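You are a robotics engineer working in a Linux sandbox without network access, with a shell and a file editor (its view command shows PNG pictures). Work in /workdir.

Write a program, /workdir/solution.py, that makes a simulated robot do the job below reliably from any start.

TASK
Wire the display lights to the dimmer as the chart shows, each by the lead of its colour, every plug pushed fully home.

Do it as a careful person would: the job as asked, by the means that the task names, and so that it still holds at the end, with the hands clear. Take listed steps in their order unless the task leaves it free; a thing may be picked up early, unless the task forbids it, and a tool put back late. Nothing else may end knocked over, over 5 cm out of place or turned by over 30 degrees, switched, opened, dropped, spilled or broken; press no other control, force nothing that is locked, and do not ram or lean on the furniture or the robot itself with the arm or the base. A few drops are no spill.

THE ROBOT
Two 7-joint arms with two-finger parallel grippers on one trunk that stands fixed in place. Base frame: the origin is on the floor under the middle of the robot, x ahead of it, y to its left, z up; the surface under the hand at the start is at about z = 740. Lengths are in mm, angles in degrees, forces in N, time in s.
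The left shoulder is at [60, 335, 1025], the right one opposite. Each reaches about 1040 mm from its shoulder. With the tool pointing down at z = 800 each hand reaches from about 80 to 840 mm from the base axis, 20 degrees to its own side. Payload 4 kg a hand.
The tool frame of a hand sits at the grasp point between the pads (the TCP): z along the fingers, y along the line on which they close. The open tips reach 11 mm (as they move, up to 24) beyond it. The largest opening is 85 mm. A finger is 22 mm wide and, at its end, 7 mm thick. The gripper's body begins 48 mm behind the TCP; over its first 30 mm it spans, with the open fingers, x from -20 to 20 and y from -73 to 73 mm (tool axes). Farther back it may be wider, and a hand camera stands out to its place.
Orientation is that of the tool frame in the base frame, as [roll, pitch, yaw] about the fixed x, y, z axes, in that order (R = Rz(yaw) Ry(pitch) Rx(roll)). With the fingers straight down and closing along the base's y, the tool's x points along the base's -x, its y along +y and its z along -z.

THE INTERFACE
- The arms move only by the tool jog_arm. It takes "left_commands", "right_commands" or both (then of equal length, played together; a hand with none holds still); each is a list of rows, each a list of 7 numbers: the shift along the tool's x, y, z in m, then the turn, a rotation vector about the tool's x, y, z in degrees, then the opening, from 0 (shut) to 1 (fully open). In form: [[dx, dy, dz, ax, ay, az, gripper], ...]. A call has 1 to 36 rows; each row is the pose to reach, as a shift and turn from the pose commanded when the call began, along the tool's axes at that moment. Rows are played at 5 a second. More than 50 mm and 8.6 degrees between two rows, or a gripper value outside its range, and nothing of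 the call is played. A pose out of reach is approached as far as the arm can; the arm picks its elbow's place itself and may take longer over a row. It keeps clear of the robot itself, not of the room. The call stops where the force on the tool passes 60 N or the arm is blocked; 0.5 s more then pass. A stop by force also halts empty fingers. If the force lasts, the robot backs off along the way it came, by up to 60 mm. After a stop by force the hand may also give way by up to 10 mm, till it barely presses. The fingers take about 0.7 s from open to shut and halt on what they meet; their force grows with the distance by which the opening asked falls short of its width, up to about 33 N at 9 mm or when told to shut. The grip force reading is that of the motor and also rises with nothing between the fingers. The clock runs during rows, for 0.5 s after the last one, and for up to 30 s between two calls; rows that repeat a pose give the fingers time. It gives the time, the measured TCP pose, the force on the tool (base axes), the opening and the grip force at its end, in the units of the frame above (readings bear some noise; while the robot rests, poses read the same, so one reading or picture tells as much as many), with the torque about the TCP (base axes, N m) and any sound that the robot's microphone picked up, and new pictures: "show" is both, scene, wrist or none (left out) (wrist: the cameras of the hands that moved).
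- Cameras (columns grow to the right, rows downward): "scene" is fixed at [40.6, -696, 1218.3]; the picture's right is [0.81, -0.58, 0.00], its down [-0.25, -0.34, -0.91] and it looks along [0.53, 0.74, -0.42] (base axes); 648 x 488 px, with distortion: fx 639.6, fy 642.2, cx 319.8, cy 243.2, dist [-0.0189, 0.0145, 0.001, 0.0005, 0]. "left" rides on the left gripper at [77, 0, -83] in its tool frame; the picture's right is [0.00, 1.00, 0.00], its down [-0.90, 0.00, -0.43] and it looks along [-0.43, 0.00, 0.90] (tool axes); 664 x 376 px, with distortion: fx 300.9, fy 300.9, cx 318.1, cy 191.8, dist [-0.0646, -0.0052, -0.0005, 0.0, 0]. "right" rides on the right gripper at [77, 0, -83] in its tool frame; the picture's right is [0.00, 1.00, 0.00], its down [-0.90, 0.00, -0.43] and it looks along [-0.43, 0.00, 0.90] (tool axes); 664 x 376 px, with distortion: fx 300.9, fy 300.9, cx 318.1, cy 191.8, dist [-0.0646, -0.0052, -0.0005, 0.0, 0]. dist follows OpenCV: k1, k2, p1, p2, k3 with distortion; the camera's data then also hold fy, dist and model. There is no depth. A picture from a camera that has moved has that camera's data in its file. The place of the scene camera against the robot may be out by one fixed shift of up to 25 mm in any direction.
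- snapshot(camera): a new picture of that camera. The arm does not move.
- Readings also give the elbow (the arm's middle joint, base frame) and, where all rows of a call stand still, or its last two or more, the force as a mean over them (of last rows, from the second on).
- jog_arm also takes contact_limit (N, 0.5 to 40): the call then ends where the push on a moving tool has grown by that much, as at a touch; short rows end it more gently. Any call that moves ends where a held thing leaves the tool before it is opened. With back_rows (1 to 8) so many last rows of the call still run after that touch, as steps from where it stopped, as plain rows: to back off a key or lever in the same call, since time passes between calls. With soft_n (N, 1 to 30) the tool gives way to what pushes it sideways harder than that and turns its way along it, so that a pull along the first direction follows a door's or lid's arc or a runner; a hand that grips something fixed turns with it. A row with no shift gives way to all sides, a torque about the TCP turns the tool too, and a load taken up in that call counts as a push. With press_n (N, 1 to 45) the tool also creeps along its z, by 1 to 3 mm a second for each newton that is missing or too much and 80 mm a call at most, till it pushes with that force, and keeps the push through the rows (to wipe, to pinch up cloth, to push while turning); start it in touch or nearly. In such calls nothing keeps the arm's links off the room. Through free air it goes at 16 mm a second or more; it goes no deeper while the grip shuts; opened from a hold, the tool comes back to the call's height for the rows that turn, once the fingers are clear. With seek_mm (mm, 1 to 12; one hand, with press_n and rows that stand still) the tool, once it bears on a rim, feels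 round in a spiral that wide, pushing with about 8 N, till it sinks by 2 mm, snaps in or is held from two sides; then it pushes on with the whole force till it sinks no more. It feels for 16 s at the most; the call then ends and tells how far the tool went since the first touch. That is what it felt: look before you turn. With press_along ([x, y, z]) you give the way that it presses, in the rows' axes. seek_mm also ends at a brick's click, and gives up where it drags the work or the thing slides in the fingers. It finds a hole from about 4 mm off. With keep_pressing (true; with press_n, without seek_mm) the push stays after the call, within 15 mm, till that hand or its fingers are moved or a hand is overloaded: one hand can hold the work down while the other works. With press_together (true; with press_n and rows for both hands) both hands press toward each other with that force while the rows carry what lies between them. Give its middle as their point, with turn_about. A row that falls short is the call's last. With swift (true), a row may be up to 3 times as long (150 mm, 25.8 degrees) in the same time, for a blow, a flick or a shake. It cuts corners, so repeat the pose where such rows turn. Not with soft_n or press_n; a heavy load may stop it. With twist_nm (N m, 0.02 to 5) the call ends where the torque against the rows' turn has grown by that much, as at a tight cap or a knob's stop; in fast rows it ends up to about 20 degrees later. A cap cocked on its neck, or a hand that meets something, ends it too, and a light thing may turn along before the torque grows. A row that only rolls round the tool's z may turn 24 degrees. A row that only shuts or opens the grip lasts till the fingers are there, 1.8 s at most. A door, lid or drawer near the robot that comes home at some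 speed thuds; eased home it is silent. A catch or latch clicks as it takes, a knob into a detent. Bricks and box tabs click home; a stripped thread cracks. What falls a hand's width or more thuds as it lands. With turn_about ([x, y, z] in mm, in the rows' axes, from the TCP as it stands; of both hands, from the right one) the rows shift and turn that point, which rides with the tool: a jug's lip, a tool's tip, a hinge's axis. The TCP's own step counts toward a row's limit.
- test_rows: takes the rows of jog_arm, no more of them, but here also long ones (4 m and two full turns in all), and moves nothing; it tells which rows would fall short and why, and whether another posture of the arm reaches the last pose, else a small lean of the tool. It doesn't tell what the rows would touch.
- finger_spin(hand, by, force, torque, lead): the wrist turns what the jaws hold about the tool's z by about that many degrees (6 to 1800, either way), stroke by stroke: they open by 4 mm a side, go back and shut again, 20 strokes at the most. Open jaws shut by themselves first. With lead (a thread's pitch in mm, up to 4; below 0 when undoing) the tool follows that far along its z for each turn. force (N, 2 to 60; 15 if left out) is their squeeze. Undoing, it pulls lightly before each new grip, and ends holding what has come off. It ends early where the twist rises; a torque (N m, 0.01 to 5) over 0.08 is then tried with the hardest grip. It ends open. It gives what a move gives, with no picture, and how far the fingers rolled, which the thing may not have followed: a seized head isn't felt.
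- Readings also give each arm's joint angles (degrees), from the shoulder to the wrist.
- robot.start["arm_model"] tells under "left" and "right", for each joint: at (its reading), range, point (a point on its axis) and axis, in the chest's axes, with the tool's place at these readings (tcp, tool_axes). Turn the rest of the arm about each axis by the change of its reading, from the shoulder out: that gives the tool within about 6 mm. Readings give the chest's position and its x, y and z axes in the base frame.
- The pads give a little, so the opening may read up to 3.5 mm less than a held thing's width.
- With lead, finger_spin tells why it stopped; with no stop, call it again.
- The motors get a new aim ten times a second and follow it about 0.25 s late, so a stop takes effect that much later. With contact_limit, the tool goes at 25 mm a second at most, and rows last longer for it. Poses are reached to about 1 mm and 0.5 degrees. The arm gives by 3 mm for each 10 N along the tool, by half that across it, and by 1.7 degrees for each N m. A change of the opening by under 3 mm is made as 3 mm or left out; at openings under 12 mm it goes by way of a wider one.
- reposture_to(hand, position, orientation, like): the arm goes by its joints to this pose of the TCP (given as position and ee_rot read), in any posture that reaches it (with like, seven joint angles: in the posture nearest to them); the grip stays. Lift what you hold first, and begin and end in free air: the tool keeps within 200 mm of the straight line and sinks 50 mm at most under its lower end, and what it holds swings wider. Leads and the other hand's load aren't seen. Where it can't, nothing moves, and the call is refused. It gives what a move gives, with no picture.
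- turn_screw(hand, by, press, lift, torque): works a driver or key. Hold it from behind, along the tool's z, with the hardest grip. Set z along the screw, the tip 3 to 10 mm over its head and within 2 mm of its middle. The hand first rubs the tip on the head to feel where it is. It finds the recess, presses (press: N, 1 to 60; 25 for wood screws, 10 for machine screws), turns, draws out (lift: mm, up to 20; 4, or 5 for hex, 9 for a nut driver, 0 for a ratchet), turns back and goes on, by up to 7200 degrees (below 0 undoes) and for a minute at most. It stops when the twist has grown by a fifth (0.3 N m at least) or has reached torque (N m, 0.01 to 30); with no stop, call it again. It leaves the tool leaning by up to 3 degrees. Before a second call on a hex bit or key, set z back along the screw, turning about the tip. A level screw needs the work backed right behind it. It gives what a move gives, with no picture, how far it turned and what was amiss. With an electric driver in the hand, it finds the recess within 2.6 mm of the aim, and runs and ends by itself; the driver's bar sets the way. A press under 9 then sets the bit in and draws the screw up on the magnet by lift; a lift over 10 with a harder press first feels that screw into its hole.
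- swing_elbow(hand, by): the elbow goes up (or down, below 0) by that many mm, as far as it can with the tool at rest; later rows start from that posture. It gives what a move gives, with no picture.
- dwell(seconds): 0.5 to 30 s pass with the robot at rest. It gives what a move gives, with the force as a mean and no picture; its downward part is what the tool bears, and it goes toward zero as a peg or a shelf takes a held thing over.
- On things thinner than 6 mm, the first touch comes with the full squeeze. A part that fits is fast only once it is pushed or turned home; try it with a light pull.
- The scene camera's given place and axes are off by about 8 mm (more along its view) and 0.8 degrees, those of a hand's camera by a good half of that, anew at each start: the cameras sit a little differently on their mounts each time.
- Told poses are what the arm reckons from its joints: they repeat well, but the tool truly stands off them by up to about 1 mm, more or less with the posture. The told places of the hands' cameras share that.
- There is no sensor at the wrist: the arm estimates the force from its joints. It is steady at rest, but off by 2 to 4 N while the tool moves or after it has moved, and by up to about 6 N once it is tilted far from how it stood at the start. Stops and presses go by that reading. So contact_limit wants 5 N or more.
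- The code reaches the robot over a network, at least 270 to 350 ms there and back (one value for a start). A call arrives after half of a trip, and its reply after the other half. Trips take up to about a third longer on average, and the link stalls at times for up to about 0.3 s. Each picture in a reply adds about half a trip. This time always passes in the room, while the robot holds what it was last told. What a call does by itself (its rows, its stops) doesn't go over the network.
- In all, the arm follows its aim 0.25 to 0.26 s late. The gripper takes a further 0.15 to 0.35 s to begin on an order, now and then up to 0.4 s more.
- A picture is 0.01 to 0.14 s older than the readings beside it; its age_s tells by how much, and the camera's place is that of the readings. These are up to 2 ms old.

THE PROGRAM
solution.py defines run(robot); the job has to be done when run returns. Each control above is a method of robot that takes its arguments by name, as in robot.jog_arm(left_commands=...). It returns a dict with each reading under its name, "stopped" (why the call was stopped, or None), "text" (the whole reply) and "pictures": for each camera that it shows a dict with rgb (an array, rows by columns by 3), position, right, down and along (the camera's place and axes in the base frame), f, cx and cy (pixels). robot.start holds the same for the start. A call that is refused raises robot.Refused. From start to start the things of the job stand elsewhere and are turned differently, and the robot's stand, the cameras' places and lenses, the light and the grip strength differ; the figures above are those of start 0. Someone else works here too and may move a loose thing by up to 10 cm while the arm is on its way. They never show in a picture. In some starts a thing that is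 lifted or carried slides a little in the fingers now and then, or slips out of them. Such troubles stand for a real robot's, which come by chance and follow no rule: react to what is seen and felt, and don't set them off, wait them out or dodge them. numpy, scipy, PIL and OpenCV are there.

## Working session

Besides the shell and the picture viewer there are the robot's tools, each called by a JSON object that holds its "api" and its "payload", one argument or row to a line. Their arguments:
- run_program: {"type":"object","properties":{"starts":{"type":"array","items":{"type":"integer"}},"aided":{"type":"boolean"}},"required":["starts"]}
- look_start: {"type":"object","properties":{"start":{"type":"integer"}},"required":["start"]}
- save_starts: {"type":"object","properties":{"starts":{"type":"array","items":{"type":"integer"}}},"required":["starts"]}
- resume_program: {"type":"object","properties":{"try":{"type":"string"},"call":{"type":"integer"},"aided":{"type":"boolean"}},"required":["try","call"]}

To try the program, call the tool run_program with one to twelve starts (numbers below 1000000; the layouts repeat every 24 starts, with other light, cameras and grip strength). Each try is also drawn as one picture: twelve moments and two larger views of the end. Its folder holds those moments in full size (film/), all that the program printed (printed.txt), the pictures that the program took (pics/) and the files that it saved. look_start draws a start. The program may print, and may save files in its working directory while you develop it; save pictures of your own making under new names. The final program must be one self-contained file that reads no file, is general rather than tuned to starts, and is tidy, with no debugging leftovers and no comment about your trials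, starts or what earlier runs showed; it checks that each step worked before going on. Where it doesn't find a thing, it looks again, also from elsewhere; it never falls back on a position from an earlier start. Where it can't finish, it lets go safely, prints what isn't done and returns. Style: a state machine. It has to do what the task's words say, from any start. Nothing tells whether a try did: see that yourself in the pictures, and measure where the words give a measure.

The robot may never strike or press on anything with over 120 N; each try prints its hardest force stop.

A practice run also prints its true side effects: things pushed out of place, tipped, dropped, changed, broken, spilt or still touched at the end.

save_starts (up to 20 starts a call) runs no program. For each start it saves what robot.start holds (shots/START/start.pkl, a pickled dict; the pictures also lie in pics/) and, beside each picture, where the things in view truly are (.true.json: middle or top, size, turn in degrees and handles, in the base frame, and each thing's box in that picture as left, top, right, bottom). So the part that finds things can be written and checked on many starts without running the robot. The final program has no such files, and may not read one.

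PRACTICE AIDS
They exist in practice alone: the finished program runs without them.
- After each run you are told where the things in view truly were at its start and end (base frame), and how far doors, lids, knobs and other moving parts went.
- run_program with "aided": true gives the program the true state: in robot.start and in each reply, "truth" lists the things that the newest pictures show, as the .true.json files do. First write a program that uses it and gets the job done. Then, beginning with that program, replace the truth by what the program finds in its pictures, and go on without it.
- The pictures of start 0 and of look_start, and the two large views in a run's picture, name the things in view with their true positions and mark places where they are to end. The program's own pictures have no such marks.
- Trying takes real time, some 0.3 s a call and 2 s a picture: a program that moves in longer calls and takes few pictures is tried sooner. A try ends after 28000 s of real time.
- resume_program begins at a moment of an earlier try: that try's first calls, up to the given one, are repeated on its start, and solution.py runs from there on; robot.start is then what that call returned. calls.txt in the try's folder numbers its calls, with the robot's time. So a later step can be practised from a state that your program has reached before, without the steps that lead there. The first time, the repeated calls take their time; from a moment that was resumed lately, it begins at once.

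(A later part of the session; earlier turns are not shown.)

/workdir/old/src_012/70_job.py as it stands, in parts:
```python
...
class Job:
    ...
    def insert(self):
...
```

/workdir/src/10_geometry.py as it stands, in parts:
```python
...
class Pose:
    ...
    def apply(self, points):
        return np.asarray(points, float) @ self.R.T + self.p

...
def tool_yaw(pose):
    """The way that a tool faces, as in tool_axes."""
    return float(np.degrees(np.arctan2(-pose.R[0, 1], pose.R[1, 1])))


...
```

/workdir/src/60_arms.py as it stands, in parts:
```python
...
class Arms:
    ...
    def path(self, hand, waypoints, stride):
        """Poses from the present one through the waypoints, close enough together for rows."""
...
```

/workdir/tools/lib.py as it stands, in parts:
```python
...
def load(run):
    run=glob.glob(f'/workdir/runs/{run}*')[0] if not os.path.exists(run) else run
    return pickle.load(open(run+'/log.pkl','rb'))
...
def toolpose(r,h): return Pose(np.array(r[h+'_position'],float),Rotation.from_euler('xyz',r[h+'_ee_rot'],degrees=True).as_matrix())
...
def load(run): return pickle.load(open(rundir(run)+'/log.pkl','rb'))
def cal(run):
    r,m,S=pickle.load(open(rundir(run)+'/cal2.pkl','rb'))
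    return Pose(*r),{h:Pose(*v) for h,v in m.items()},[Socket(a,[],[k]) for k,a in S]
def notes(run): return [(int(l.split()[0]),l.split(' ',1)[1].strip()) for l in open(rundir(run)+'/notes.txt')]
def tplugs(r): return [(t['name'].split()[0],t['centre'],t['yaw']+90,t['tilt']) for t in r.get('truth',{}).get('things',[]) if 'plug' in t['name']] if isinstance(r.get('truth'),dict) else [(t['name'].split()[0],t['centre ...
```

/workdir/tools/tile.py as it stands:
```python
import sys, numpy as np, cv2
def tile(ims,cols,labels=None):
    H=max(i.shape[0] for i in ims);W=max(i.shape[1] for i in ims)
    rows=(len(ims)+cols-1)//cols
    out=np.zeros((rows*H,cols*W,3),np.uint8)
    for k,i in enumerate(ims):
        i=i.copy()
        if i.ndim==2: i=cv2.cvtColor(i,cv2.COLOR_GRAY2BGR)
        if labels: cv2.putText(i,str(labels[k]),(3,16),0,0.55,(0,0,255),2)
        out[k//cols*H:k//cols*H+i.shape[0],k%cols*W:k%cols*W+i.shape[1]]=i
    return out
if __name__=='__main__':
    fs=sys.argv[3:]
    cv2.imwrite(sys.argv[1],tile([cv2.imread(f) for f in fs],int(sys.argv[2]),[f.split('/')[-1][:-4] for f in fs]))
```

View /workdir/view/a.png

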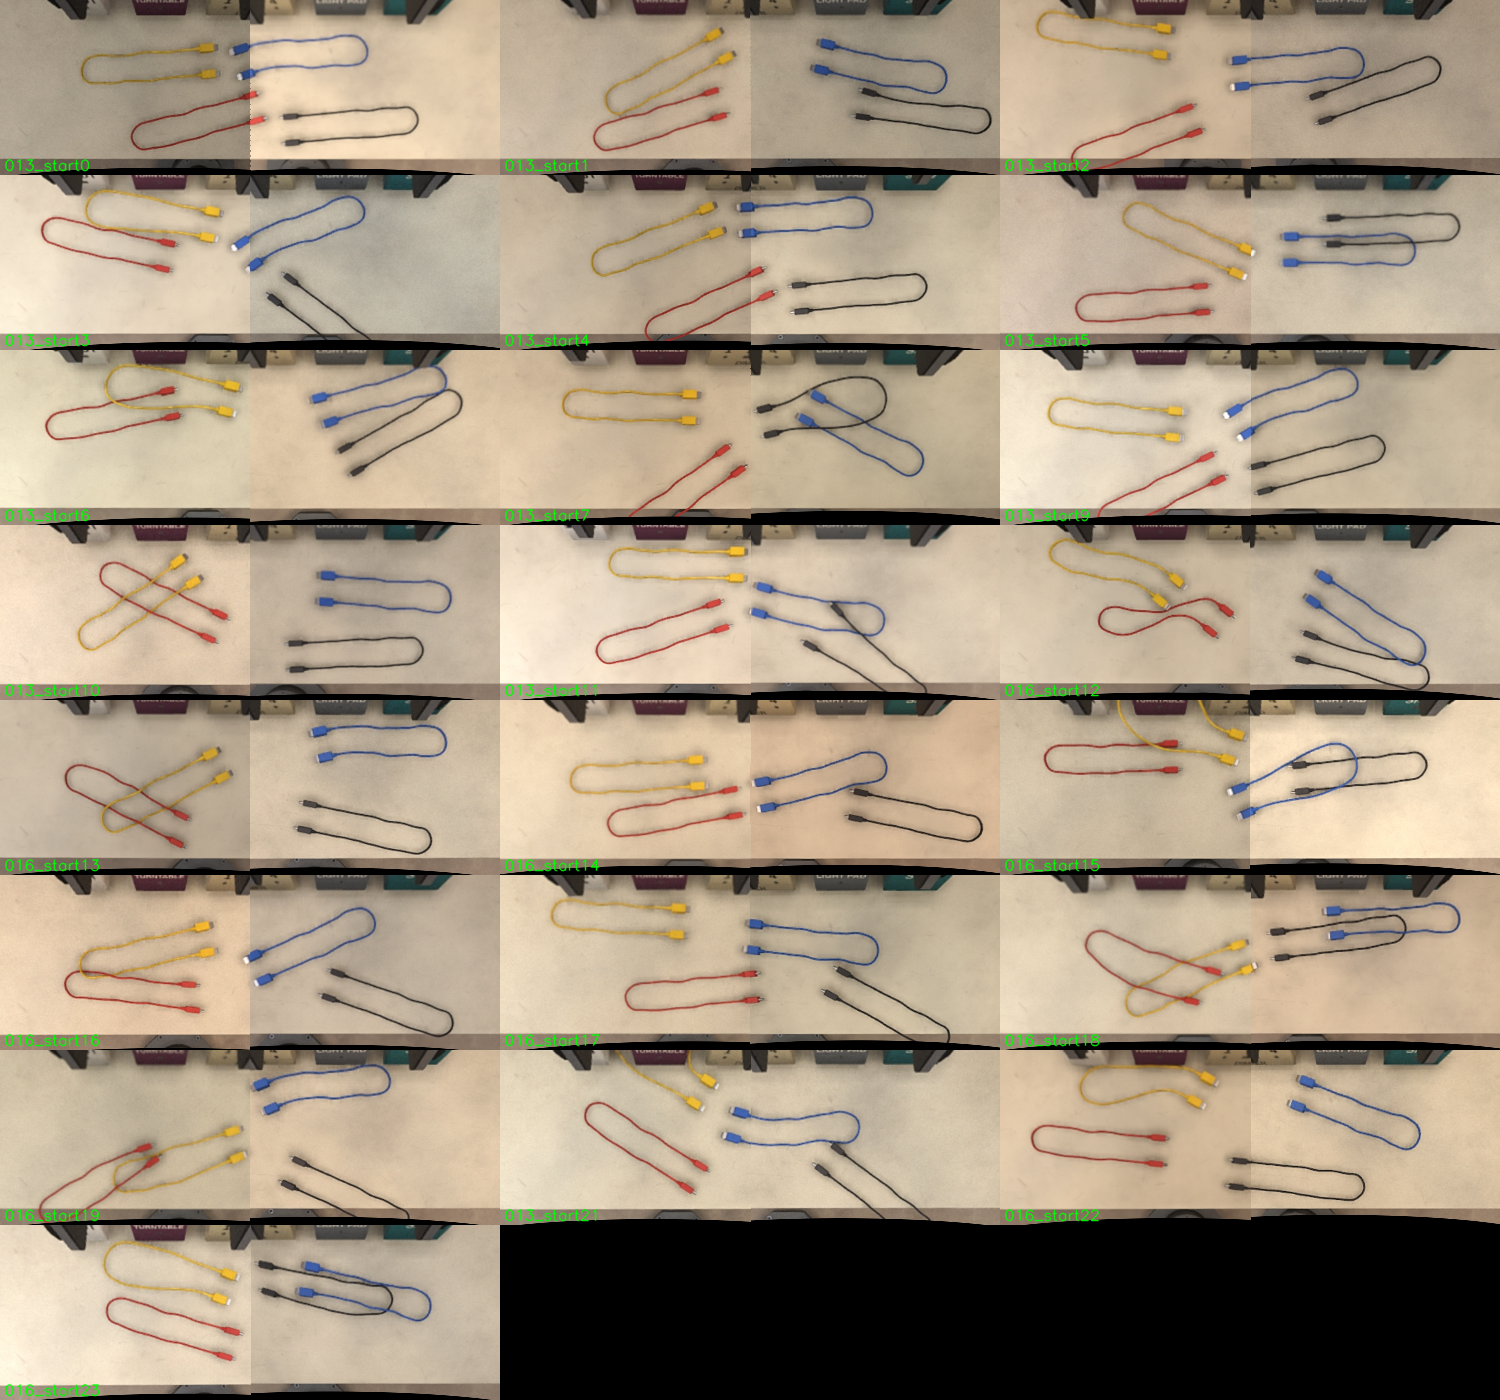

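```bash
cd /workdir && grep -c "lost" runs/01[356]*/notes.txt | grep -v ":0"; grep -B6 "lost" runs/01[356]*/notes.txt | cut -c1-150 | grep -E "grip|lost" | head -20; python - <<'EOF'
import sys; sys.path.insert(0,'tools')
from lib import *
import collections
for run in sorted(glob.glob('runs/01[36]*')):
    run=run[5:]; L=load(run); N=notes(run); o=[]
    for i,r in enumerate(L):
        st=[x for k,x in N if k<i and x.startswith('STATE')]
        s=str(r.get('stopped') or '')
        if r.get('heard') and 'snap' not in str(r['heard']): o.append((i,st[-1][6:],r['heard']))
        if s and 'push' not in s and 'touch' not in s: o.append((i,st[-1][6:],s[:110]))
    print(run,o)
EOF
cat tools/dump.py; python tools/dump.py 016_start18 left 168 182; sed -n '/^165 /,/^185 /p' runs/016_start18/notes.txt | cut -c1-160
```

```text
runs/013_start1/notes.txt:1
runs/013_start1/notes.txt-132 STATE grip
runs/013_start1/notes.txt-134 grip arc 0.0 shift -4.0 lean 0.0 pin 0 trod 0 direct True short 0.8
runs/013_start1/notes.txt-135 gripped 16.0
runs/013_start1/notes.txt:136 lost 0.0 stopped in row 3 (left hand): the held thing left the tool; the commanded pose is now the measured one
013_start0 [(31, 'push', 'stopped in row 18 (left hand): the force on the tool changed by as much as was asked; the commanded pose now l'), (44, 'push', 'stopped in row 16 (left hand): the force on the tool changed by as much as was asked; the commanded pose now l'), (57, 'push', 'stopped in row 17 (left hand): the force on the tool changed by as much as was asked; the commanded pose now l'), (81, 'push', 'stopped in row 17 (left hand): the force on the tool changed by as much as was asked; the commanded pose now l'), (94, 'push', 'stopped in row 15 (left hand): the force on the tool changed by as much as was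 asked; the commanded pose now l'), (104, 'lay_down', 'stopped in row 5 (right hand): the force on the tool changed by as much as was asked; the commanded pose now l'), (107, 'release', 'thud'), (118, 'push', 'stopped in row 18 (right hand): the force on the tool changed by as much as was asked; the commanded pose now '), (131, 'push', 'stopped in row 17 (right hand): the force on the tool changed by as much as was asked; the commanded pose now '), (142, 'lay_down', 'stopped in row 4 (right hand): the force on the tool changed by as much as was asked; the commanded pose now l'), (154, 'lay_down', 'stopped in row 2 (right hand): the force on the tool changed by as much as was asked; the commanded pose now l'), (157, 'release', 'thud'), (179, 'push', 'stopped in row 14 (left hand): the force on the tool changed by as much as was asked; the commanded pose now l'), (180, 'push', 'stopped in row 17 (left hand): the force on the tool changed by as much as was asked; the commanded pose now l')]
013_start1 [(31, 'push', 'stopped in row 16 (right hand): the force on the tool changed by as much as was asked; the commanded pose now '), (44, 'push', 'stopped in row 16 (right hand): the force on the tool changed by as much as was asked; the commanded pose now '), (68, 'push', 'stopped in row 15 (left hand): the force on the tool changed by as much as was asked; the commanded pose now l'), (81, 'push', 'stopped in row 15 (left hand): the force on the tool changed by as much as was asked; the commanded pose now l'), (94, 'push', 'stopped in row 16 (right hand): the force on the tool changed by as much as was asked; the commanded pose now '), (107, 'push', 'stopped in row 16 (right hand): the force on the tool changed by as much as was asked; the commanded pose now '), (136, 'lift', 'stopped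 in row 3 (left hand): the held thing left the tool; the commanded pose is now the measured one'), (149, 'push', 'stopped in row 15 (left hand): the force on the tool changed by as much as was asked; the commanded pose now l'), (187, 'lay_down', 'stopped in row 5 (left hand): the force on the tool changed by as much as was asked; the commanded pose now li'), (190, 'release', 'stopped in row 6 (left hand): the force on the tool passed its limit at 65 N (the readings are from after the '), (239, 'lift', 'stopped in row 1 (right hand): the force on the tool changed by as much as was asked; the commanded pose now l'), (240, 'lay_down', 'stopped in row 5 (right hand): the force on the tool changed by as much as was asked; the commanded pose now l'), (264, 'survey', 'pop'), (274, 'push', 'stopped in row 15 (left hand): the force on the tool changed by as much as was asked; the commanded pose now l'), (300, 'push', 'stopped in row 15 (left hand): the force on the tool changed by as much as was asked; the commanded pose now l')]
013_start10 [(31, 'push', 'stopped in row 15 (right hand): the force on the tool changed by as much as was asked; the commanded pose now '), (44, 'push', 'stopped in row 15 (left hand): the force on the tool changed by as much as was asked; the commanded pose now l'), (57, 'push', 'stopped in row 16 (right hand): the force on the tool changed by as much as was asked; the commanded pose now '), (70, 'push', 'stopped in row 13 (left hand): the force on the tool changed by as much as was asked; the commanded pose now l'), (72, 'search', 'stopped in row 7 (left hand): the force on the tool changed by as much as was asked; the commanded pose now li'), (73, 'search', 'stopped in row 4 (left hand): it sank and bears again, or is held from two sides; the commanded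 pose is now th'), (90, 'push', 'stopped in row 15 (right hand): the force on the tool changed by as much as was asked; the commanded pose now '), (91, 'push', 'stopped in row 19 (right hand): the force on the tool changed by as much as was asked; the commanded pose now '), (104, 'push', 'stopped in row 13 (left hand): the force on the tool changed by as much as was asked; the commanded pose now l'), (130, 'push', 'stopped in row 16 (right hand): the force on the tool changed by as much as was asked; the commanded pose now '), (139, 'grip', 'stopped in row 6 (left hand): the force on the tool changed by as much as was asked; the commanded pose now li'), (145, 'grip', 'stopped in row 6 (right hand): the force on the tool changed by as much as was asked; the commanded pose now l'), (172, 'push', 'stopped in row 16 (right hand): the force on the tool changed by as much as was asked; the commanded pose now '), (185, 'push', 'stopped in row 16 (left hand): the force on the tool changed by as much as was asked; the commanded pose now l')]
013_start11 [(31, 'push', 'stopped in row 14 (right hand): the force on the tool changed by as much as was asked; the commanded pose now '), (44, 'push', 'stopped in row 14 (left hand): the force on the tool changed by as much as was asked; the commanded pose now l'), (59, 'push', 'stopped in row 15 (left hand): the force on the tool changed by as much as was asked; the commanded pose now l'), (72, 'push', 'stopped in row 15 (right hand): the force on the tool changed by as much as was asked; the commanded pose now '), (85, 'push', 'stopped in row 16 (left hand): the force on the tool changed by as much as was asked; the commanded pose now l'), (109, 'push', 'stopped in row 13 (left hand): the force on the tool changed by as much as was asked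; the commanded pose now l'), (110, 'push', 'stopped in row 19 (left hand): the force on the tool changed by as much as was asked; the commanded pose now l'), (123, 'push', 'stopped in row 17 (left hand): the force on the tool changed by as much as was asked; the commanded pose now l'), (139, 'push', 'stopped in row 16 (right hand): the force on the tool changed by as much as was asked; the commanded pose now ')]
013_start2 [(31, 'push', 'stopped in row 16 (left hand): the force on the tool changed by as much as was asked; the commanded pose now l'), (44, 'push', 'stopped in row 16 (left hand): the force on the tool changed by as much as was asked; the commanded pose now l'), (57, 'push', 'stopped in row 13 (left hand): the force on the tool changed by as much as was asked; the commanded pose now l'), (59, 'search', 'stopped in row 6 (left hand): the force on the tool changed by as much as was asked; the commanded pose now li'), (60, 'search', 'stopped in row 4 (left hand): it sank and bears again, or is held from two sides; the commanded pose is now th'), (73, 'push', 'stopped in row 15 (left hand): the force on the tool changed by as much as was asked; the commanded pose now l'), (74, 'push', 'stopped in row 15 (left hand): the force on the tool changed by as much as was asked; the commanded pose now l'), (76, 'search', 'stopped in row 8 (left hand): the force on the tool changed by as much as was asked; the commanded pose now li'), (77, 'search', 'stopped in row 4 (left hand): it sank and bears again, or is held from two sides; the commanded pose is now th'), (94, 'push', 'stopped in row 17 (right hand): the force on the tool changed by as much as was asked; the commanded pose now '), (107, 'push', 'stopped in row 17 (right hand): the force on the tool changed by as much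 as was asked; the commanded pose now '), (120, 'push', 'stopped in row 17 (right hand): the force on the tool changed by as much as was asked; the commanded pose now '), (136, 'grip', 'stopped in row 5 (left hand): the force on the tool changed by as much as was asked; the commanded pose now li'), (142, 'grip', 'stopped in row 6 (right hand): the force on the tool changed by as much as was asked; the commanded pose now l'), (167, 'lay_down', 'stopped in row 3 (left hand): the force on the tool changed by as much as was asked; the commanded pose now li'), (170, 'release', 'pop'), (181, 'push', 'stopped in row 16 (right hand): the force on the tool changed by as much as was asked; the commanded pose now '), (194, 'push', 'stopped in row 17 (left hand): the force on the tool changed by as much as was asked; the commanded pose now l'), (221, 'push', 'stopped in row 16 (left hand): the force on the tool changed by as much as was asked; the commanded pose now l')]
013_start21 [(31, 'push', 'stopped in row 16 (right hand): the force on the tool changed by as much as was asked; the commanded pose now '), (44, 'push', 'stopped in row 15 (left hand): the force on the tool changed by as much as was asked; the commanded pose now l'), (57, 'push', 'stopped in row 16 (right hand): the force on the tool changed by as much as was asked; the commanded pose now '), (70, 'push', 'stopped in row 15 (left hand): the force on the tool changed by as much as was asked; the commanded pose now l'), (84, 'release', 'thud'), (91, 'lift', 'stopped in row 3 (right hand): the force on the tool changed by as much as was asked; the commanded pose now l'), (92, 'lay_down', 'stopped in row 1 (right hand): the force on the tool changed by as much as was asked; the commanded pose now l'), (93, 'lay_down',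 'stopped in row 12 (right hand): the force on the tool changed by as much as was asked; the commanded pose now '), (117, 'push', 'stopped in row 13 (right hand): the force on the tool changed by as much as was asked; the commanded pose now '), (118, 'push', 'stopped in row 22 (right hand): the arm was blocked; the commanded pose is now the measured one'), (120, 'search', 'stopped in row 8 (right hand): the force on the tool changed by as much as was asked; the commanded pose now l'), (128, 'survey', 'thud'), (138, 'push', 'stopped in row 15 (right hand): the force on the tool changed by as much as was asked; the commanded pose now '), (162, 'push', 'stopped in row 12 (right hand): the force on the tool changed by as much as was asked; the commanded pose now '), (163, 'push', 'stopped in row 19 (right hand): the force on the tool changed by as much as was asked; the commanded pose now '), (170, 'lay_down', 'stopped in row 17 (right hand): the force on the tool changed by as much as was asked; the commanded pose now '), (183, 'push', 'stopped in row 15 (right hand): the force on the tool changed by as much as was asked; the commanded pose now '), (197, 'push', 'stopped in row 15 (left hand): the force on the tool changed by as much as was asked; the commanded pose now l'), (221, 'push', 'stopped in row 14 (right hand): the force on the tool changed by as much as was asked; the commanded pose now ')]
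013_start3 [(33, 'push', 'stopped in row 15 (left hand): the force on the tool changed by as much as was asked; the commanded pose now l'), (46, 'push', 'stopped in row 15 (right hand): the force on the tool changed by as much as was asked; the commanded pose now '), (59, 'push', 'stopped in row 14 (left hand): the force on the tool changed by as much as was asked; the commanded pose now l'), (66, 'grip', 'stopped in row 5 (left hand): the force on the tool changed by as much as was asked; the commanded pose now li'), (90, 'push', 'stopped in row 16 (right hand): the force on the tool changed by as much as was asked; the commanded pose now '), (103, 'push', 'stopped in row 15 (left hand): the force on the tool changed by as much as was asked; the commanded pose now l'), (117, 'push', 'stopped in row 15 (left hand): the force on the tool changed by as much as was asked; the commanded pose now l'), (130, 'push', 'stopped in row 15 (left hand): the force on the tool changed by as much as was asked; the commanded pose now l'), (140, 'lay_down', 'stopped in row 4 (left hand): the force on the tool changed by as much as was asked; the commanded pose now li'), (143, 'release', 'pop'), (154, 'push', 'stopped in row 15 (right hand): the force on the tool changed by as much as was asked; the commanded pose now '), (196, 'push', 'stopped in row 16 (left hand): the force on the tool changed by as much as was asked; the commanded pose now l'), (211, 'push', 'stopped in row 9 (left hand): the force on the tool changed by as much as was asked; the commanded pose now li')]
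013_start4 [(31, 'push', 'stopped in row 16 (left hand): the force on the tool changed by as much as was asked; the commanded pose now l'), (44, 'push', 'stopped in row 16 (left hand): the force on the tool changed by as much as was asked; the commanded pose now l'), (57, 'push', 'stopped in row 15 (right hand): the force on the tool changed by as much as was asked; the commanded pose now '), (81, 'push', 'stopped in row 16 (left hand): the force on the tool changed by as much as was asked; the commanded pose now l'), (94, 'push', 'stopped in row 17 (right hand): the force on the tool changed by as much as was asked; the commanded pose now '), (107, 'push', 'stopped in row 16 (left hand): the force on the tool changed by as much as was asked; the commanded pose now l'), (126, 'lay_down', 'stopped in row 8 (left hand): the force on the tool changed by as much as was asked; the commanded pose now li'), (129, 'release', 'stopped in row 6 (left hand): the arm was blocked; the commanded pose is now the measured one'), (137, 'carry', 'stopped in row 6 (right hand): the force on the tool changed by as much as was asked; the commanded pose now l'), (152, 'push', 'stopped in row 16 (left hand): the force on the tool changed by as much as was asked; the commanded pose now l'), (162, 'carry', 'stopped in row 4 (right hand): the force on the tool changed by as much as was asked; the commanded pose now l'), (163, 'lay_down', 'stopped in row 1 (right hand): the force on the tool changed by as much as was asked; the commanded pose now l'), (178, 'push', 'stopped in row 16 (right hand): the force on the tool changed by as much as was asked; the commanded pose now '), (194, 'push', 'stopped in row 10 (left hand): the force on the tool changed by as much as was asked; the commanded pose now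 l')]
013_start5 [(31, 'push', 'stopped in row 14 (left hand): the force on the tool changed by as much as was asked; the commanded pose now l'), (44, 'push', 'stopped in row 16 (left hand): the force on the tool changed by as much as was asked; the commanded pose now l'), (57, 'push', 'stopped in row 17 (left hand): the force on the tool changed by as much as was asked; the commanded pose now l'), (81, 'push', 'stopped in row 16 (left hand): the force on the tool changed by as much as was asked; the commanded pose now l'), (112, 'push', 'stopped in row 15 (right hand): the force on the tool changed by as much as was asked; the commanded pose now '), (125, 'push', 'stopped in row 16 (left hand): the force on the tool changed by as much as was asked; the commanded pose now l'), (138, 'push', 'stopped in row 16 (left hand): the force on the tool changed by as much as was asked; the commanded pose now l'), (162, 'push', 'stopped in row 16 (left hand): the force on the tool changed by as much as was asked; the commanded pose now l')]
< truncated lines 15-25 >
...w 6 (right hand): the force on the tool changed by as much as was asked; the commanded pose now l'), (155, 'push', 'stopped in row 17 (right hand): the force on the tool changed by as much as was asked; the commanded pose now '), (182, 'push', 'stopped in row 16 (right hand): the force on the tool changed by as much as was asked; the commanded pose now '), (192, 'lift', 'stopped in row 4 (left hand): the force on the tool changed by as much as was asked; the commanded pose now li'), (194, 'lay_down', 'stopped in row 2 (left hand): the held thing left the tool; the commanded pose is now the measured one'), (226, 'push', 'stopped in row 15 (left hand): the force on the tool changed by as much as was asked; the commanded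 pose now l'), (227, 'push', 'stopped in row 19 (left hand): the force on the tool changed by as much as was asked; the commanded pose now l'), (238, 'lay_down', 'stopped in row 8 (right hand): the force on the tool changed by as much as was asked; the commanded pose now l'), (256, 'release', 'stopped in row 1 (left hand): the force on the tool changed by as much as was asked; the commanded pose now li'), (339, 'push', 'stopped in row 16 (left hand): the force on the tool changed by as much as was asked; the commanded pose now l')]
016_start22 [(31, 'push', 'stopped in row 16 (left hand): the force on the tool changed by as much as was asked; the commanded pose now l'), (44, 'push', 'stopped in row 16 (left hand): the force on the tool changed by as much as was asked; the commanded pose now l'), (57, 'push', 'stopped in row 16 (left hand): the force on the tool changed by as much as was asked; the commanded pose now l'), (68, 'lay_down', 'stopped in row 7 (left hand): the force on the tool changed by as much as was asked; the commanded pose now li'), (84, 'push', 'stopped in row 14 (right hand): the force on the tool changed by as much as was asked; the commanded pose now '), (85, 'push', 'stopped in row 19 (right hand): the force on the tool changed by as much as was asked; the commanded pose now '), (87, 'search', 'stopped in row 8 (right hand): the force on the tool changed by as much as was asked; the commanded pose now l'), (88, 'search', 'stopped in row 4 (right hand): it sank and bears again, or is held from two sides; the commanded pose is now t'), (101, 'push', 'stopped in row 16 (left hand): the force on the tool changed by as much as was asked; the commanded pose now l'), (114, 'push', 'stopped in row 16 (left hand): the force on the tool changed by as much as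 was asked; the commanded pose now l'), (127, 'push', 'stopped in row 16 (left hand): the force on the tool changed by as much as was asked; the commanded pose now l'), (155, 'push', 'stopped in row 16 (left hand): the force on the tool changed by as much as was asked; the commanded pose now l')]
016_start23 [(31, 'push', 'stopped in row 16 (left hand): the force on the tool changed by as much as was asked; the commanded pose now l'), (44, 'push', 'stopped in row 16 (left hand): the force on the tool changed by as much as was asked; the commanded pose now l'), (57, 'push', 'stopped in row 16 (left hand): the force on the tool changed by as much as was asked; the commanded pose now l'), (70, 'push', 'stopped in row 16 (left hand): the force on the tool changed by as much as was asked; the commanded pose now l'), (83, 'push', 'stopped in row 15 (left hand): the force on the tool changed by as much as was asked; the commanded pose now l'), (96, 'push', 'stopped in row 15 (right hand): the force on the tool changed by as much as was asked; the commanded pose now '), (124, 'push', 'stopped in row 15 (left hand): the force on the tool changed by as much as was asked; the commanded pose now l'), (139, 'push', 'stopped in row 15 (left hand): the force on the tool changed by as much as was asked; the commanded pose now l')]
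016_start3 [(33, 'push', 'stopped in row 14 (left hand): the force on the tool changed by as much as was asked; the commanded pose now l'), (55, 'haul', 'stopped in row 7 (left hand): the force on the tool changed by as much as was asked; the commanded pose now li'), (119, 'push', 'stopped in row 15 (left hand): the force on the tool changed by as much as was asked; the commanded pose now l'), (132, 'push', 'stopped in row 15 (left hand): the force on the tool changed by as much as was asked; the commanded pose now l'), (145, 'push', 'stopped in row 15 (left hand): the force on the tool changed by as much as was asked; the commanded pose now l'), (202, 'push', 'stopped in row 15 (right hand): the force on the tool changed by as much as was asked; the commanded pose now ')]
016_start9 [(32, 'push', 'stopped in row 15 (right hand): the force on the tool changed by as much as was asked; the commanded pose now '), (43, 'lift', 'thud'), (100, 'push', 'stopped in row 15 (left hand): the force on the tool changed by as much as was asked; the commanded pose now l'), (113, 'push', 'stopped in row 15 (right hand): the force on the tool changed by as much as was asked; the commanded pose now '), (126, 'push', 'stopped in row 16 (right hand): the force on the tool changed by as much as was asked; the commanded pose now '), (153, 'push', 'stopped in row 15 (left hand): the force on the tool changed by as much as was asked; the commanded pose now l')]
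from lib import *
run,h=sys.argv[1:3]; L=load(run); N=notes(run)
for i in range(int(sys.argv[3]),int(sys.argv[4])+1):
    r=L[i]; p=toolpose(r,h); st=[t for k,t in N if k<i and t.startswith('STATE')][-1][6:]
    print(i,st,round(r['time']),p.p.round(1),'yaw %.0f'%tool_yaw(p),'w',r[h+'_gripper_width'],'F',r[h+'_force'],r.get('heard') or '',(r.get('stopped') or '')[15:75])
168 grip 551 [555.9 -93.8 787.6] yaw 103 w 16.7 F [0.3, 1.9, 0.1]  
169 grip 553 [555.3 -94.6 765.1] yaw 103 w 16.7 F [1.1, 1.3, 0.3]  
170 grip 555 [555.4 -94.5 765.4] yaw 103 w 3.2 F [1.2, 1.2, 0.3]  
171 lift 559 [ 564.  -128.7  798.3] yaw 103 w 3.2 F [1.3, 1.0, 0.1]  
172 lay_down 565 [ 460.9 -199.6  797.9] yaw 53 w 3.2 F [2.7, 2.6, 0.0] pop 
173 lay_down 568 [ 460.7 -198.7  765.8] yaw 53 w 3.2 F [-0.1, 2.5, 0.6]  
174 release 570 [ 461.4 -197.9  765.8] yaw 53 w 70.5 F [2.3, 2.4, -0.2]  
175 release 572 [ 461.5 -198.   790.2] yaw 53 w 70.5 F [3.4, 4.0, 0.0]  
176 release 575 [ 462.3 -196.6  834.5] yaw 53 w 70.5 F [3.4, 4.1, -0.7]  
177 release 578 [ 468.1 -191.6  882.9] yaw 53 w 70.5 F [3.4, 2.8, -1.1]  3 (left hand): the force on the tool changed by as much as w
178 release 580 [ 495.5 -192.9  883.7] yaw 53 w 70.9 F [-0.2, 0.1, -0.6]  
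179 release 582 [ 485.9 -182.2  965.3] yaw 53 w 70.9 F [0.1, 1.2, 0.6]  
180 inspect 586 [677.  320.8 934.3] yaw -0 w 85.1 F [0.9, -0.5, -1.3]  
181 inspect 588 [679.1 178.9 934. ] yaw 0 w 85.1 F [1.4, 0.2, 0.1]  
182 inspect 590 [677.8  59.3 934.7] yaw 0 w 85.1 F [0.9, 0.4, 0.7]  
165 plugs blu 548,-46,97 0.77
165 STATE choose
165 STATE approach
165 move left blue [556. -94.] 103 arc 48.0 shift 0.0 lean 0.0 about 0.0 pin 0 trod 20 direct False 320
167 seen 4 [([555.6, -94.4, 742.2], 103.4, 0.77)]
167 STATE grip
169 grip arc 48.0 shift 0.0 lean 0.0 pin 0 trod 25 direct False short -0.5
170 gripped 3.2
170 STATE lift
171 STATE lay_down
171 lay 3.2 None
171 place [ 489. -161.  746.] 53
173 STATE release
177 tangled [3.4, 2.8, -1.1]
179 STATE survey
179 STATE inspect
180 inspect blue False None
181 inspect black True -1.2
182 inspect red True -1.2
183 inspect blue True -0.4
186 inspect yellow True -0.8
187 inspect red True None
188 inspect black True -1.2
189 inspect yellow True -1.1
190 STATE reseat
191 STATE grip
193 grip arc 0.0 shift -4.0 lean 0.0 pin 0 trod 0 direct True short 0.5
194 gripped 0.0
194 STATE give_up_grasp
194 give up None
199 STATE survey
200 plugs red 570,-186,-8 0.73
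200 STATE choose
200 STATE approach
200 move right blue [ 453. -148.] 138 arc 42.0 shift 0.0 lean 0.0 about 0.0 pin 0 trod 0 direct False 320
203 seen 3 [([454.8, -145.8, 742.2], 134.0, 0.5)]
203 STATE grip
205 grip arc 42.0 shift 0.0 lean 0.0 pin 0 trod 14 direct False short -0.4
206 gripped 2.9
206 STATE haul
206 haul 249
208 STATE release
213 STATE survey
214 plugs red 600,-84,70 0.63 blu 538,-115,57 0.83
214 STATE choose
214 STATE approach
214 move left blue [ 538. -116.] 57 arc 0.0 shift -4.0 lean 0.0 about 0.0 pin 0 trod 0 direct True 320
216 seen 7 [([539.1, -114.7, 746.0], 60.0, 0.74)]
216 STATE grip
218 grip arc 0.0 shift -4.0 lean 0.0 pin 0 trod 0 direct True short 0.2
219 gripped 12.0
219 STATE lift
220 STATE lay_down
220 lay 12.0 None
220 place [509. -41. 746.] 60
223 STATE release
229 STATE survey
230 plugs red 600,-79,58 0.65 blu 512,-37,36 0.82
230 STATE choose
230 STATE approach
230 move left blue [513. -38.] 36 arc 0.0 shift -4.0 lean 0.0 about 0.0 pin 0 trod 0 direct True 320
232 STATE give_up_grasp
232 give up None
232 STATE survey
233 plugs red 600,-80,58 0.66 blu 513,-38,45 0.70
233 STATE choose
233 STATE approach
233 move left blue [513. -38.] 45 arc 0.0 shift -4.0 lean 0.0 about 0.0 pin 0 trod 0 direct True 320
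235 STATE give_up_grasp
235 give up None
235 STATE survey
236 plugs red 601,-79,58 0.65 blu 510,-38,31 0.78
236 STATE choose
236 STATE approach
236 move left blue [480. -57.] 31 arc 36.0 shift 0.0 lean 0.0 about 0.0 pin 0 trod 0 direct False 320
238 STATE give_up_grasp
238 give up None
238 STATE survey
239 plugs red 601,-79,59 0.64 blu 513,-37,43 0.78
239 STATE choose
239 STATE approach
239 move left red [ 575. -119.] 53 arc 48.0 shift 0.0 lean 0.0 about 0.0 pin 0 trod 0 direct False -180
241 STATE give_up_grasp
241 give up None
241 STATE survey
242 plugs red 601,-78,57 0.65 blu 512,-37,36 0.83
242 STATE choose
242 STATE approach
242 move left red [ 550. -144.] 45 arc 84.0 shift 0.0 lean 0.0 about 0.0 pin 0 trod 0 direct False -180
244 STATE give_up_grasp
244 give up None
244 STATE survey
245 plugs red 601,-79,58 0.66 blu 513,-37,45 0.71
245 STATE choose
245 STATE approach
245 move right red [ 582. -110.] 52 arc 36.0 shift 0.0 lean 0.0 about 0.0 pin 0 trod 35 direct False -180
247 seen 3 [([581.2, -109.5, 742.2], 52.2, 0.66)]
247 STATE grip
249 grip arc 36.0 shift 0.0 lean 0.0 pin 0 trod 37 direct False short 2.3
250 gripped 3.2
250 STATE lift
251 STATE lay_down
251 lay 3.2 None
251 place [ 609. -221.  746.] 52
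253 STATE release
258 STATE survey
259 plugs red 610,-225,26 0.81 blu 510,-39,48 0.70
259 STATE choose
259 STATE approach
259 move right red [ 611. -225.] 26 arc 0.0 shift -4.0 lean 0.0 about 0.0 pin 0 trod 0 direct True -180
261 seen 7 [([609.2, -224.8, 746.0], 27.0, 0.92)]
261 STATE grip
263 grip arc 0.0 shift -4.0 lean 0.0 pin 0 trod 0 direct True short 0.2
264 gripped 12.0
264 STATE lift
265 STATE carry
266 STATE align
268 STATE push
269 pushed 28.0 gap -0.7 off [ 0.7 -0.2  0.7] ['snap'] stopped in row 15 (right hand) [-3.2, -0.9, 3.6]
269 STATE release
271 STATE survey
272 plugs blu 515,-46,59 0.74
272 STATE choose
272 STATE approach
272 move left blue [497. -77.] 59 arc 36.0 shift 0.0 lean 0.0 about 0.0 pin 0 trod 0 direct False 320
274 STATE give_up_grasp
274 give up None
274 STATE survey
275 plugs blu 514,-40,36 0.78
275 STATE choose
275 STATE approach
275 move left blue [460. -85.] 66 arc 72.0 shift 0.0 lean 0.0 about 0.0 pin 0 trod 0 direct False 320
277 STATE give_up_grasp
277 give up None
277 STATE survey
278 plugs blu 512,-40,47 0.70
278 STATE choose
278 STATE approach
278 move left blue [ 455. -115.] 78 arc 96.0 shift 0.0 lean 0.0 about 0.0 pin 0 trod 0 direct False 320
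280 STATE give_up_grasp
280 give up None
280 STATE survey
281 plugs blu 514,-41,38 0.78
281 STATE choose
281 STATE approach
281 move right blue [514. -41.] 38 arc 0.0 shift 12.0 lean 0.0 about 0.0 pin 0 trod 13 direct False 320
283 seen 6 [([514.5, -40.3, 746.0], 53.9, 0.7)]
283 STATE approach
283 move right blue [515. -40.] 54 arc 0.0 shift -14.0 lean 0.0 about 0.0 pin 0 trod 0 direct False 320
284 seen 7 [([513.5, -39.6, 746.0], 53.0, 0.71)]
284 STATE grip
286 grip arc 0.0 shift -14.0 lean 0.0 pin 0 trod 0 direct False short 0.3
287 gripped 12.0
287 STATE lift
288 STATE lay_down
288 lay 12.0 None
288 place [ 549. -121.  746.] 53
291 STATE release
297 STATE survey
298 plugs blu 546,-109,5 0.91
298 STATE choose
298 STATE approach
298 move left blue [ 546. -110.] 5 arc 0.0 shift -4.0 lean 0.0 about 0.0 pin 0 trod 12 direct True 320
300 STATE give_up_grasp
300 give up None
300 STATE survey
301 plugs blu 547,-109,7 0.90
301 STATE choose
301 STATE approach
301 move left blue [ 488. -119.] 19 arc 60.0 shift 0.0 lean 0.0 about 0.0 pin 3 trod 53 direct False 320
303 STATE give_up_grasp
303 give up None
303 STATE survey
304 plugs blu 546,-109,2 0.85
304 STATE choose
304 STATE approach
304 move right blue [ 467. -178.] 129 arc 132.0 shift 0.0 lean 0.0 about 0.0 pin 0 trod 0 direct False 320
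307 seen 5 [([467.7, -177.6, 742.2], 128.6, 0.85)]
307 STATE grip
309 grip arc 132.0 shift 0.0 lean 0.0 pin 0 trod 0 direct False short -0.0
310 gripped 2.9
310 STATE lift
311 STATE lay_down
311 lay 2.9 None
311 place [469. -81. 746.] 179
313 STATE release
318 STATE survey
320 plugs blu 570,-42,2 0.72
320 STATE choose
320 STATE approach
320 move right blue [ 557. -137.] 147 arc 162.0 shift 0.0 lean 0.0 about 0.0 pin 0 trod 0 direct False 320
323 seen 5 [([556.5, -137.9, 742.2], 146.6, 0.72)]
323 STATE grip
325 grip arc 162.0 shift 0.0 lean 0.0 pin 0 trod 0 direct False short -0.1
326 gripped 2.9
326 STATE lift
327 STATE lay_down
327 lay 2.9 None
327 place [ 469. -121.  746.] 146
329 STATE release
334 STATE survey
335 plugs blu 563,-72,25 0.81
335 STATE choose
335 STATE approach
335 move left blue [564. -72.] 25 arc 0.0 shift 12.0 lean 0.0 about 0.0 pin 0 trod 21 direct False 320
337 STATE give_up_grasp
337 give up None
337 STATE survey
338 plugs blu 562,-72,35 0.75
338 STATE choose
338 STATE approach
338 move right blue [ 562. -169.] 156 arc 144.0 shift 0.0 lean 0.0 about 0.0 pin 0 trod 0 direct False 320
341 seen 5 [([562.7, -168.4, 742.2], 159.6, 0.75)]
341 STATE grip
343 grip arc 134.0 shift 0.0 lean 0.0 pin 0 trod 0 direct False short -0.2
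344 gripped 2.9
344 STATE lift
345 STATE lay_down
345 lay 2.9 None
345 place [509. -41. 746.] 58
347 STATE release
352 STATE survey
352 STATE finish
```

```bash
cd /workdir && python - <<'EOF'
import sys; sys.path.insert(0,'tools')
from lib import *
L=load('016_start18'); print([j['range'] for j in L[0]['arm_model']['left']['joints']] if 'joints' in L[0]['arm_model']['left'] else L[0]['arm_model']['left'].keys())
for i in (213,216,220,221,222,223,227,229,230,231,232,233):
    r=L[i]; p=toolpose(r,'left'); print(i,p.p.round(),round(tool_yaw(p)),np.round(r['left_joint angles']).astype(int),(r['stopped'] or '')[:60])
print(L[232]['text'][:300])
# hover failures in all runs
for run in sorted(glob.glob('runs/01[36]*')):
    run=run[5:]; L=load(run); N=notes(run); o=[]
    for (k,t),(k2,t2) in zip(N,N[1:]):
        if t.startswith('move') and 'give_up' in t2: h=t.split()[1]; o.append((k2,h[0],np.round(L[k2][h+'_joint angles']).astype(int).tolist()))
    if o: print(run,len(o),o[:2])
EOF
```

```text
dict_keys(['at', 'range', 'point', 'axis', 'slides', 'tcp', 'tool_axes'])
213 [ 329.  439. 1030.] 0 [ -92   32 -104  109 -149  -82  -20] 
216 [ 536. -118.  836.] 58 [  29   65  -44   50 -140  -78 -119] 
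220 [ 520. -149.  798.] 60 [  32   68  -43   49 -139  -74 -125] 
221 [507. -44. 798.] 60 [  19   59  -44   74 -139  -63 -127] 
222 [493. -36. 797.] 60 [  87   67   56  131 -166   53 -152] 
223 [493. -35. 773.] 61 [  86   72   54  131 -169   56 -154] 
227 [443.  -7. 812.] 60 [  91   66   57  142 -168   59 -151] 
229 [410.  -9. 859.] 60 [  94   50   51  145 -176   50 -136] 
230 [ 632.  199. 1016.] 0 [  28   56   63   37  -48  112 -174] 
231 [ 632.  199. 1016.] 0 [  28   56   63   37  -48  112 -174] 
232 [ 600.  140. 1003.] 9 [  43   64   97   52  -72  118 -175] 
233 [ 532.  165. 1016.] 0 [  51   55   89   67  -54  111 -160] 
time: 754.0
left_position: [600.0, 140.2, 1002.8]
left_ee_rot: [-179.9, -6.7, -171.0]
left_force: [0.6, 1.1, -0.4]
left_moment: [-0.19, 0.11, -0.07]
left_gripper_width: 26.4
left_finger_force: 0.1
left_joint angles: [43.0, 63.9, 96.8, 51.7, -72.2, 117.5, -175.3]
left_elbow: [347.0, 80.0, 1204.0]
lef
016_start15 2 [(246, 'r', [77, 73, 113, 65, -83, 118, -176]), (366, 'l', [75, 71, 127, 109, -57, 117, -176])]
016_start18 11 [(232, 'l', [43, 64, 97, 52, -72, 118, -175]), (235, 'l', [58, 65, 106, 70, -70, 117, -175])]
```

```bash
cd /workdir && python - <<'EOF'
import sys; sys.path.insert(0,'tools')
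from lib import *
import collections
D=collections.defaultdict(list)
for run in sorted(glob.glob('runs/01[56]*')):
    run=run[5:]; L=load(run); N=notes(run); row,m,S=cal(run); face=round(row.p[0]/50)*50+10
    order=[0,1,2,3,7,6,5,4]; n=0
    for k,t in N:
        if t=='STATE inspect': n=0
        if t.startswith('inspect'):
            w=t.split(); s=S[order[n]]; n+=1
            if w[3]=='None' or k>260 and run=='016_start16': continue
            y=row.apply([0,s.along,0])[1]
            c=[c for nm,c,_,_ in tplugs(L[k]) if abs(c[1]-y)<5 and c[2]>765]
            if c: D[int(face-14-c[0][0])].append(float(w[3]))
for k in sorted(D): v=np.array(D[k]); print(k,len(v),v.mean().round(2),v.std().round(2),np.percentile(v,[0,5,95,100]))
L=load('016_start19'); N=notes('016_start19'); last={}
for i,r in enumerate(L):
    for n,c,y,t in tplugs(r):
        if c[0]>638 and 765<c[2]<775:
            key=(n,round(c[1]/40))
            if last.get(key,646)!=c[0]: print(i,[x for k,x in N if k<i and x.startswith('STATE')][-1][6:],key[0],c,round(y),end=' | ')
            last[key]=c[0]
EOF
```

```text
0 140 -0.82 0.77 [-5.7 -1.8  0.   0.2]
1 4 -0.3 0.36 [-0.8  -0.74  0.14  0.2 ]
2 1 0.3 0.0 [0.3 0.3 0.3 0.3]
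3 1 1.3 0.0 [1.3 1.3 1.3 1.3]
79 lift yellow [645.0, -420.0, 770.0] -3 | 83 lay_down yellow [644.0, -419.0, 771.0] -5 | 83 lay_down yellow [645.0, -120.0, 769.0] -1 | 191 grip blue [645.0, -82.0, 769.0] 4 | 226 push black [644.0, 80.0, 772.0] 0 | 227 push black [646.0, 80.0, 770.0] 0 | 253 lay_down red [644.0, -281.0, 770.0] 2 | 254 lay_down red [643.0, -281.0, 770.0] 2 | 
```

```bash
cd /workdir && ls && wc -l src/*.py dev/*.py tools/*
```

```text
dev
old
pics
runs
shots
solution.py
src
start0
tools
view
   147 src/10_geometry.py
   113 src/20_pictures.py
   176 src/30_row.py
    76 src/35_chart.py
   212 src/40_plugs.py
   138 src/50_planning.py
   114 src/60_arms.py
   492 src/70_job.py
    70 dev/base.py
    19 dev/ex1.py
    31 dev/ex10.py
    19 dev/ex2.py
    18 dev/ex3.py
    11 dev/ex4.py
    25 dev/ex5.py
    25 dev/ex6.py
    15 dev/ex7.py
    15 dev/ex8.py
    27 dev/ex9.py
    11 dev/main.py
    25 dev/recorder.py
    26 tools/brief.py
    42 tools/cal0.py
     5 tools/dump.py
    24 tools/lib.py
     2 tools/mk.sh
     8 tools/rect.py
    15 tools/sheet.py
     8 tools/stops.py
     2 tools/sub.py
    14 tools/t_cal.py
    36 tools/t_cord.py
    15 tools/t_dist.py
    20 tools/t_edge.py
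    11 tools/t_first.py
    14 tools/t_grip.py
    18 tools/t_held.py
    27 tools/t_plan.py
    27 tools/t_plug.py
    20 tools/t_seat.py
    18 tools/t_surv.py
     7 tools/t_track.py
    13 tools/t_zoom.py
    14 tools/tile.py
     6 tools/times.py
  2171 total
```

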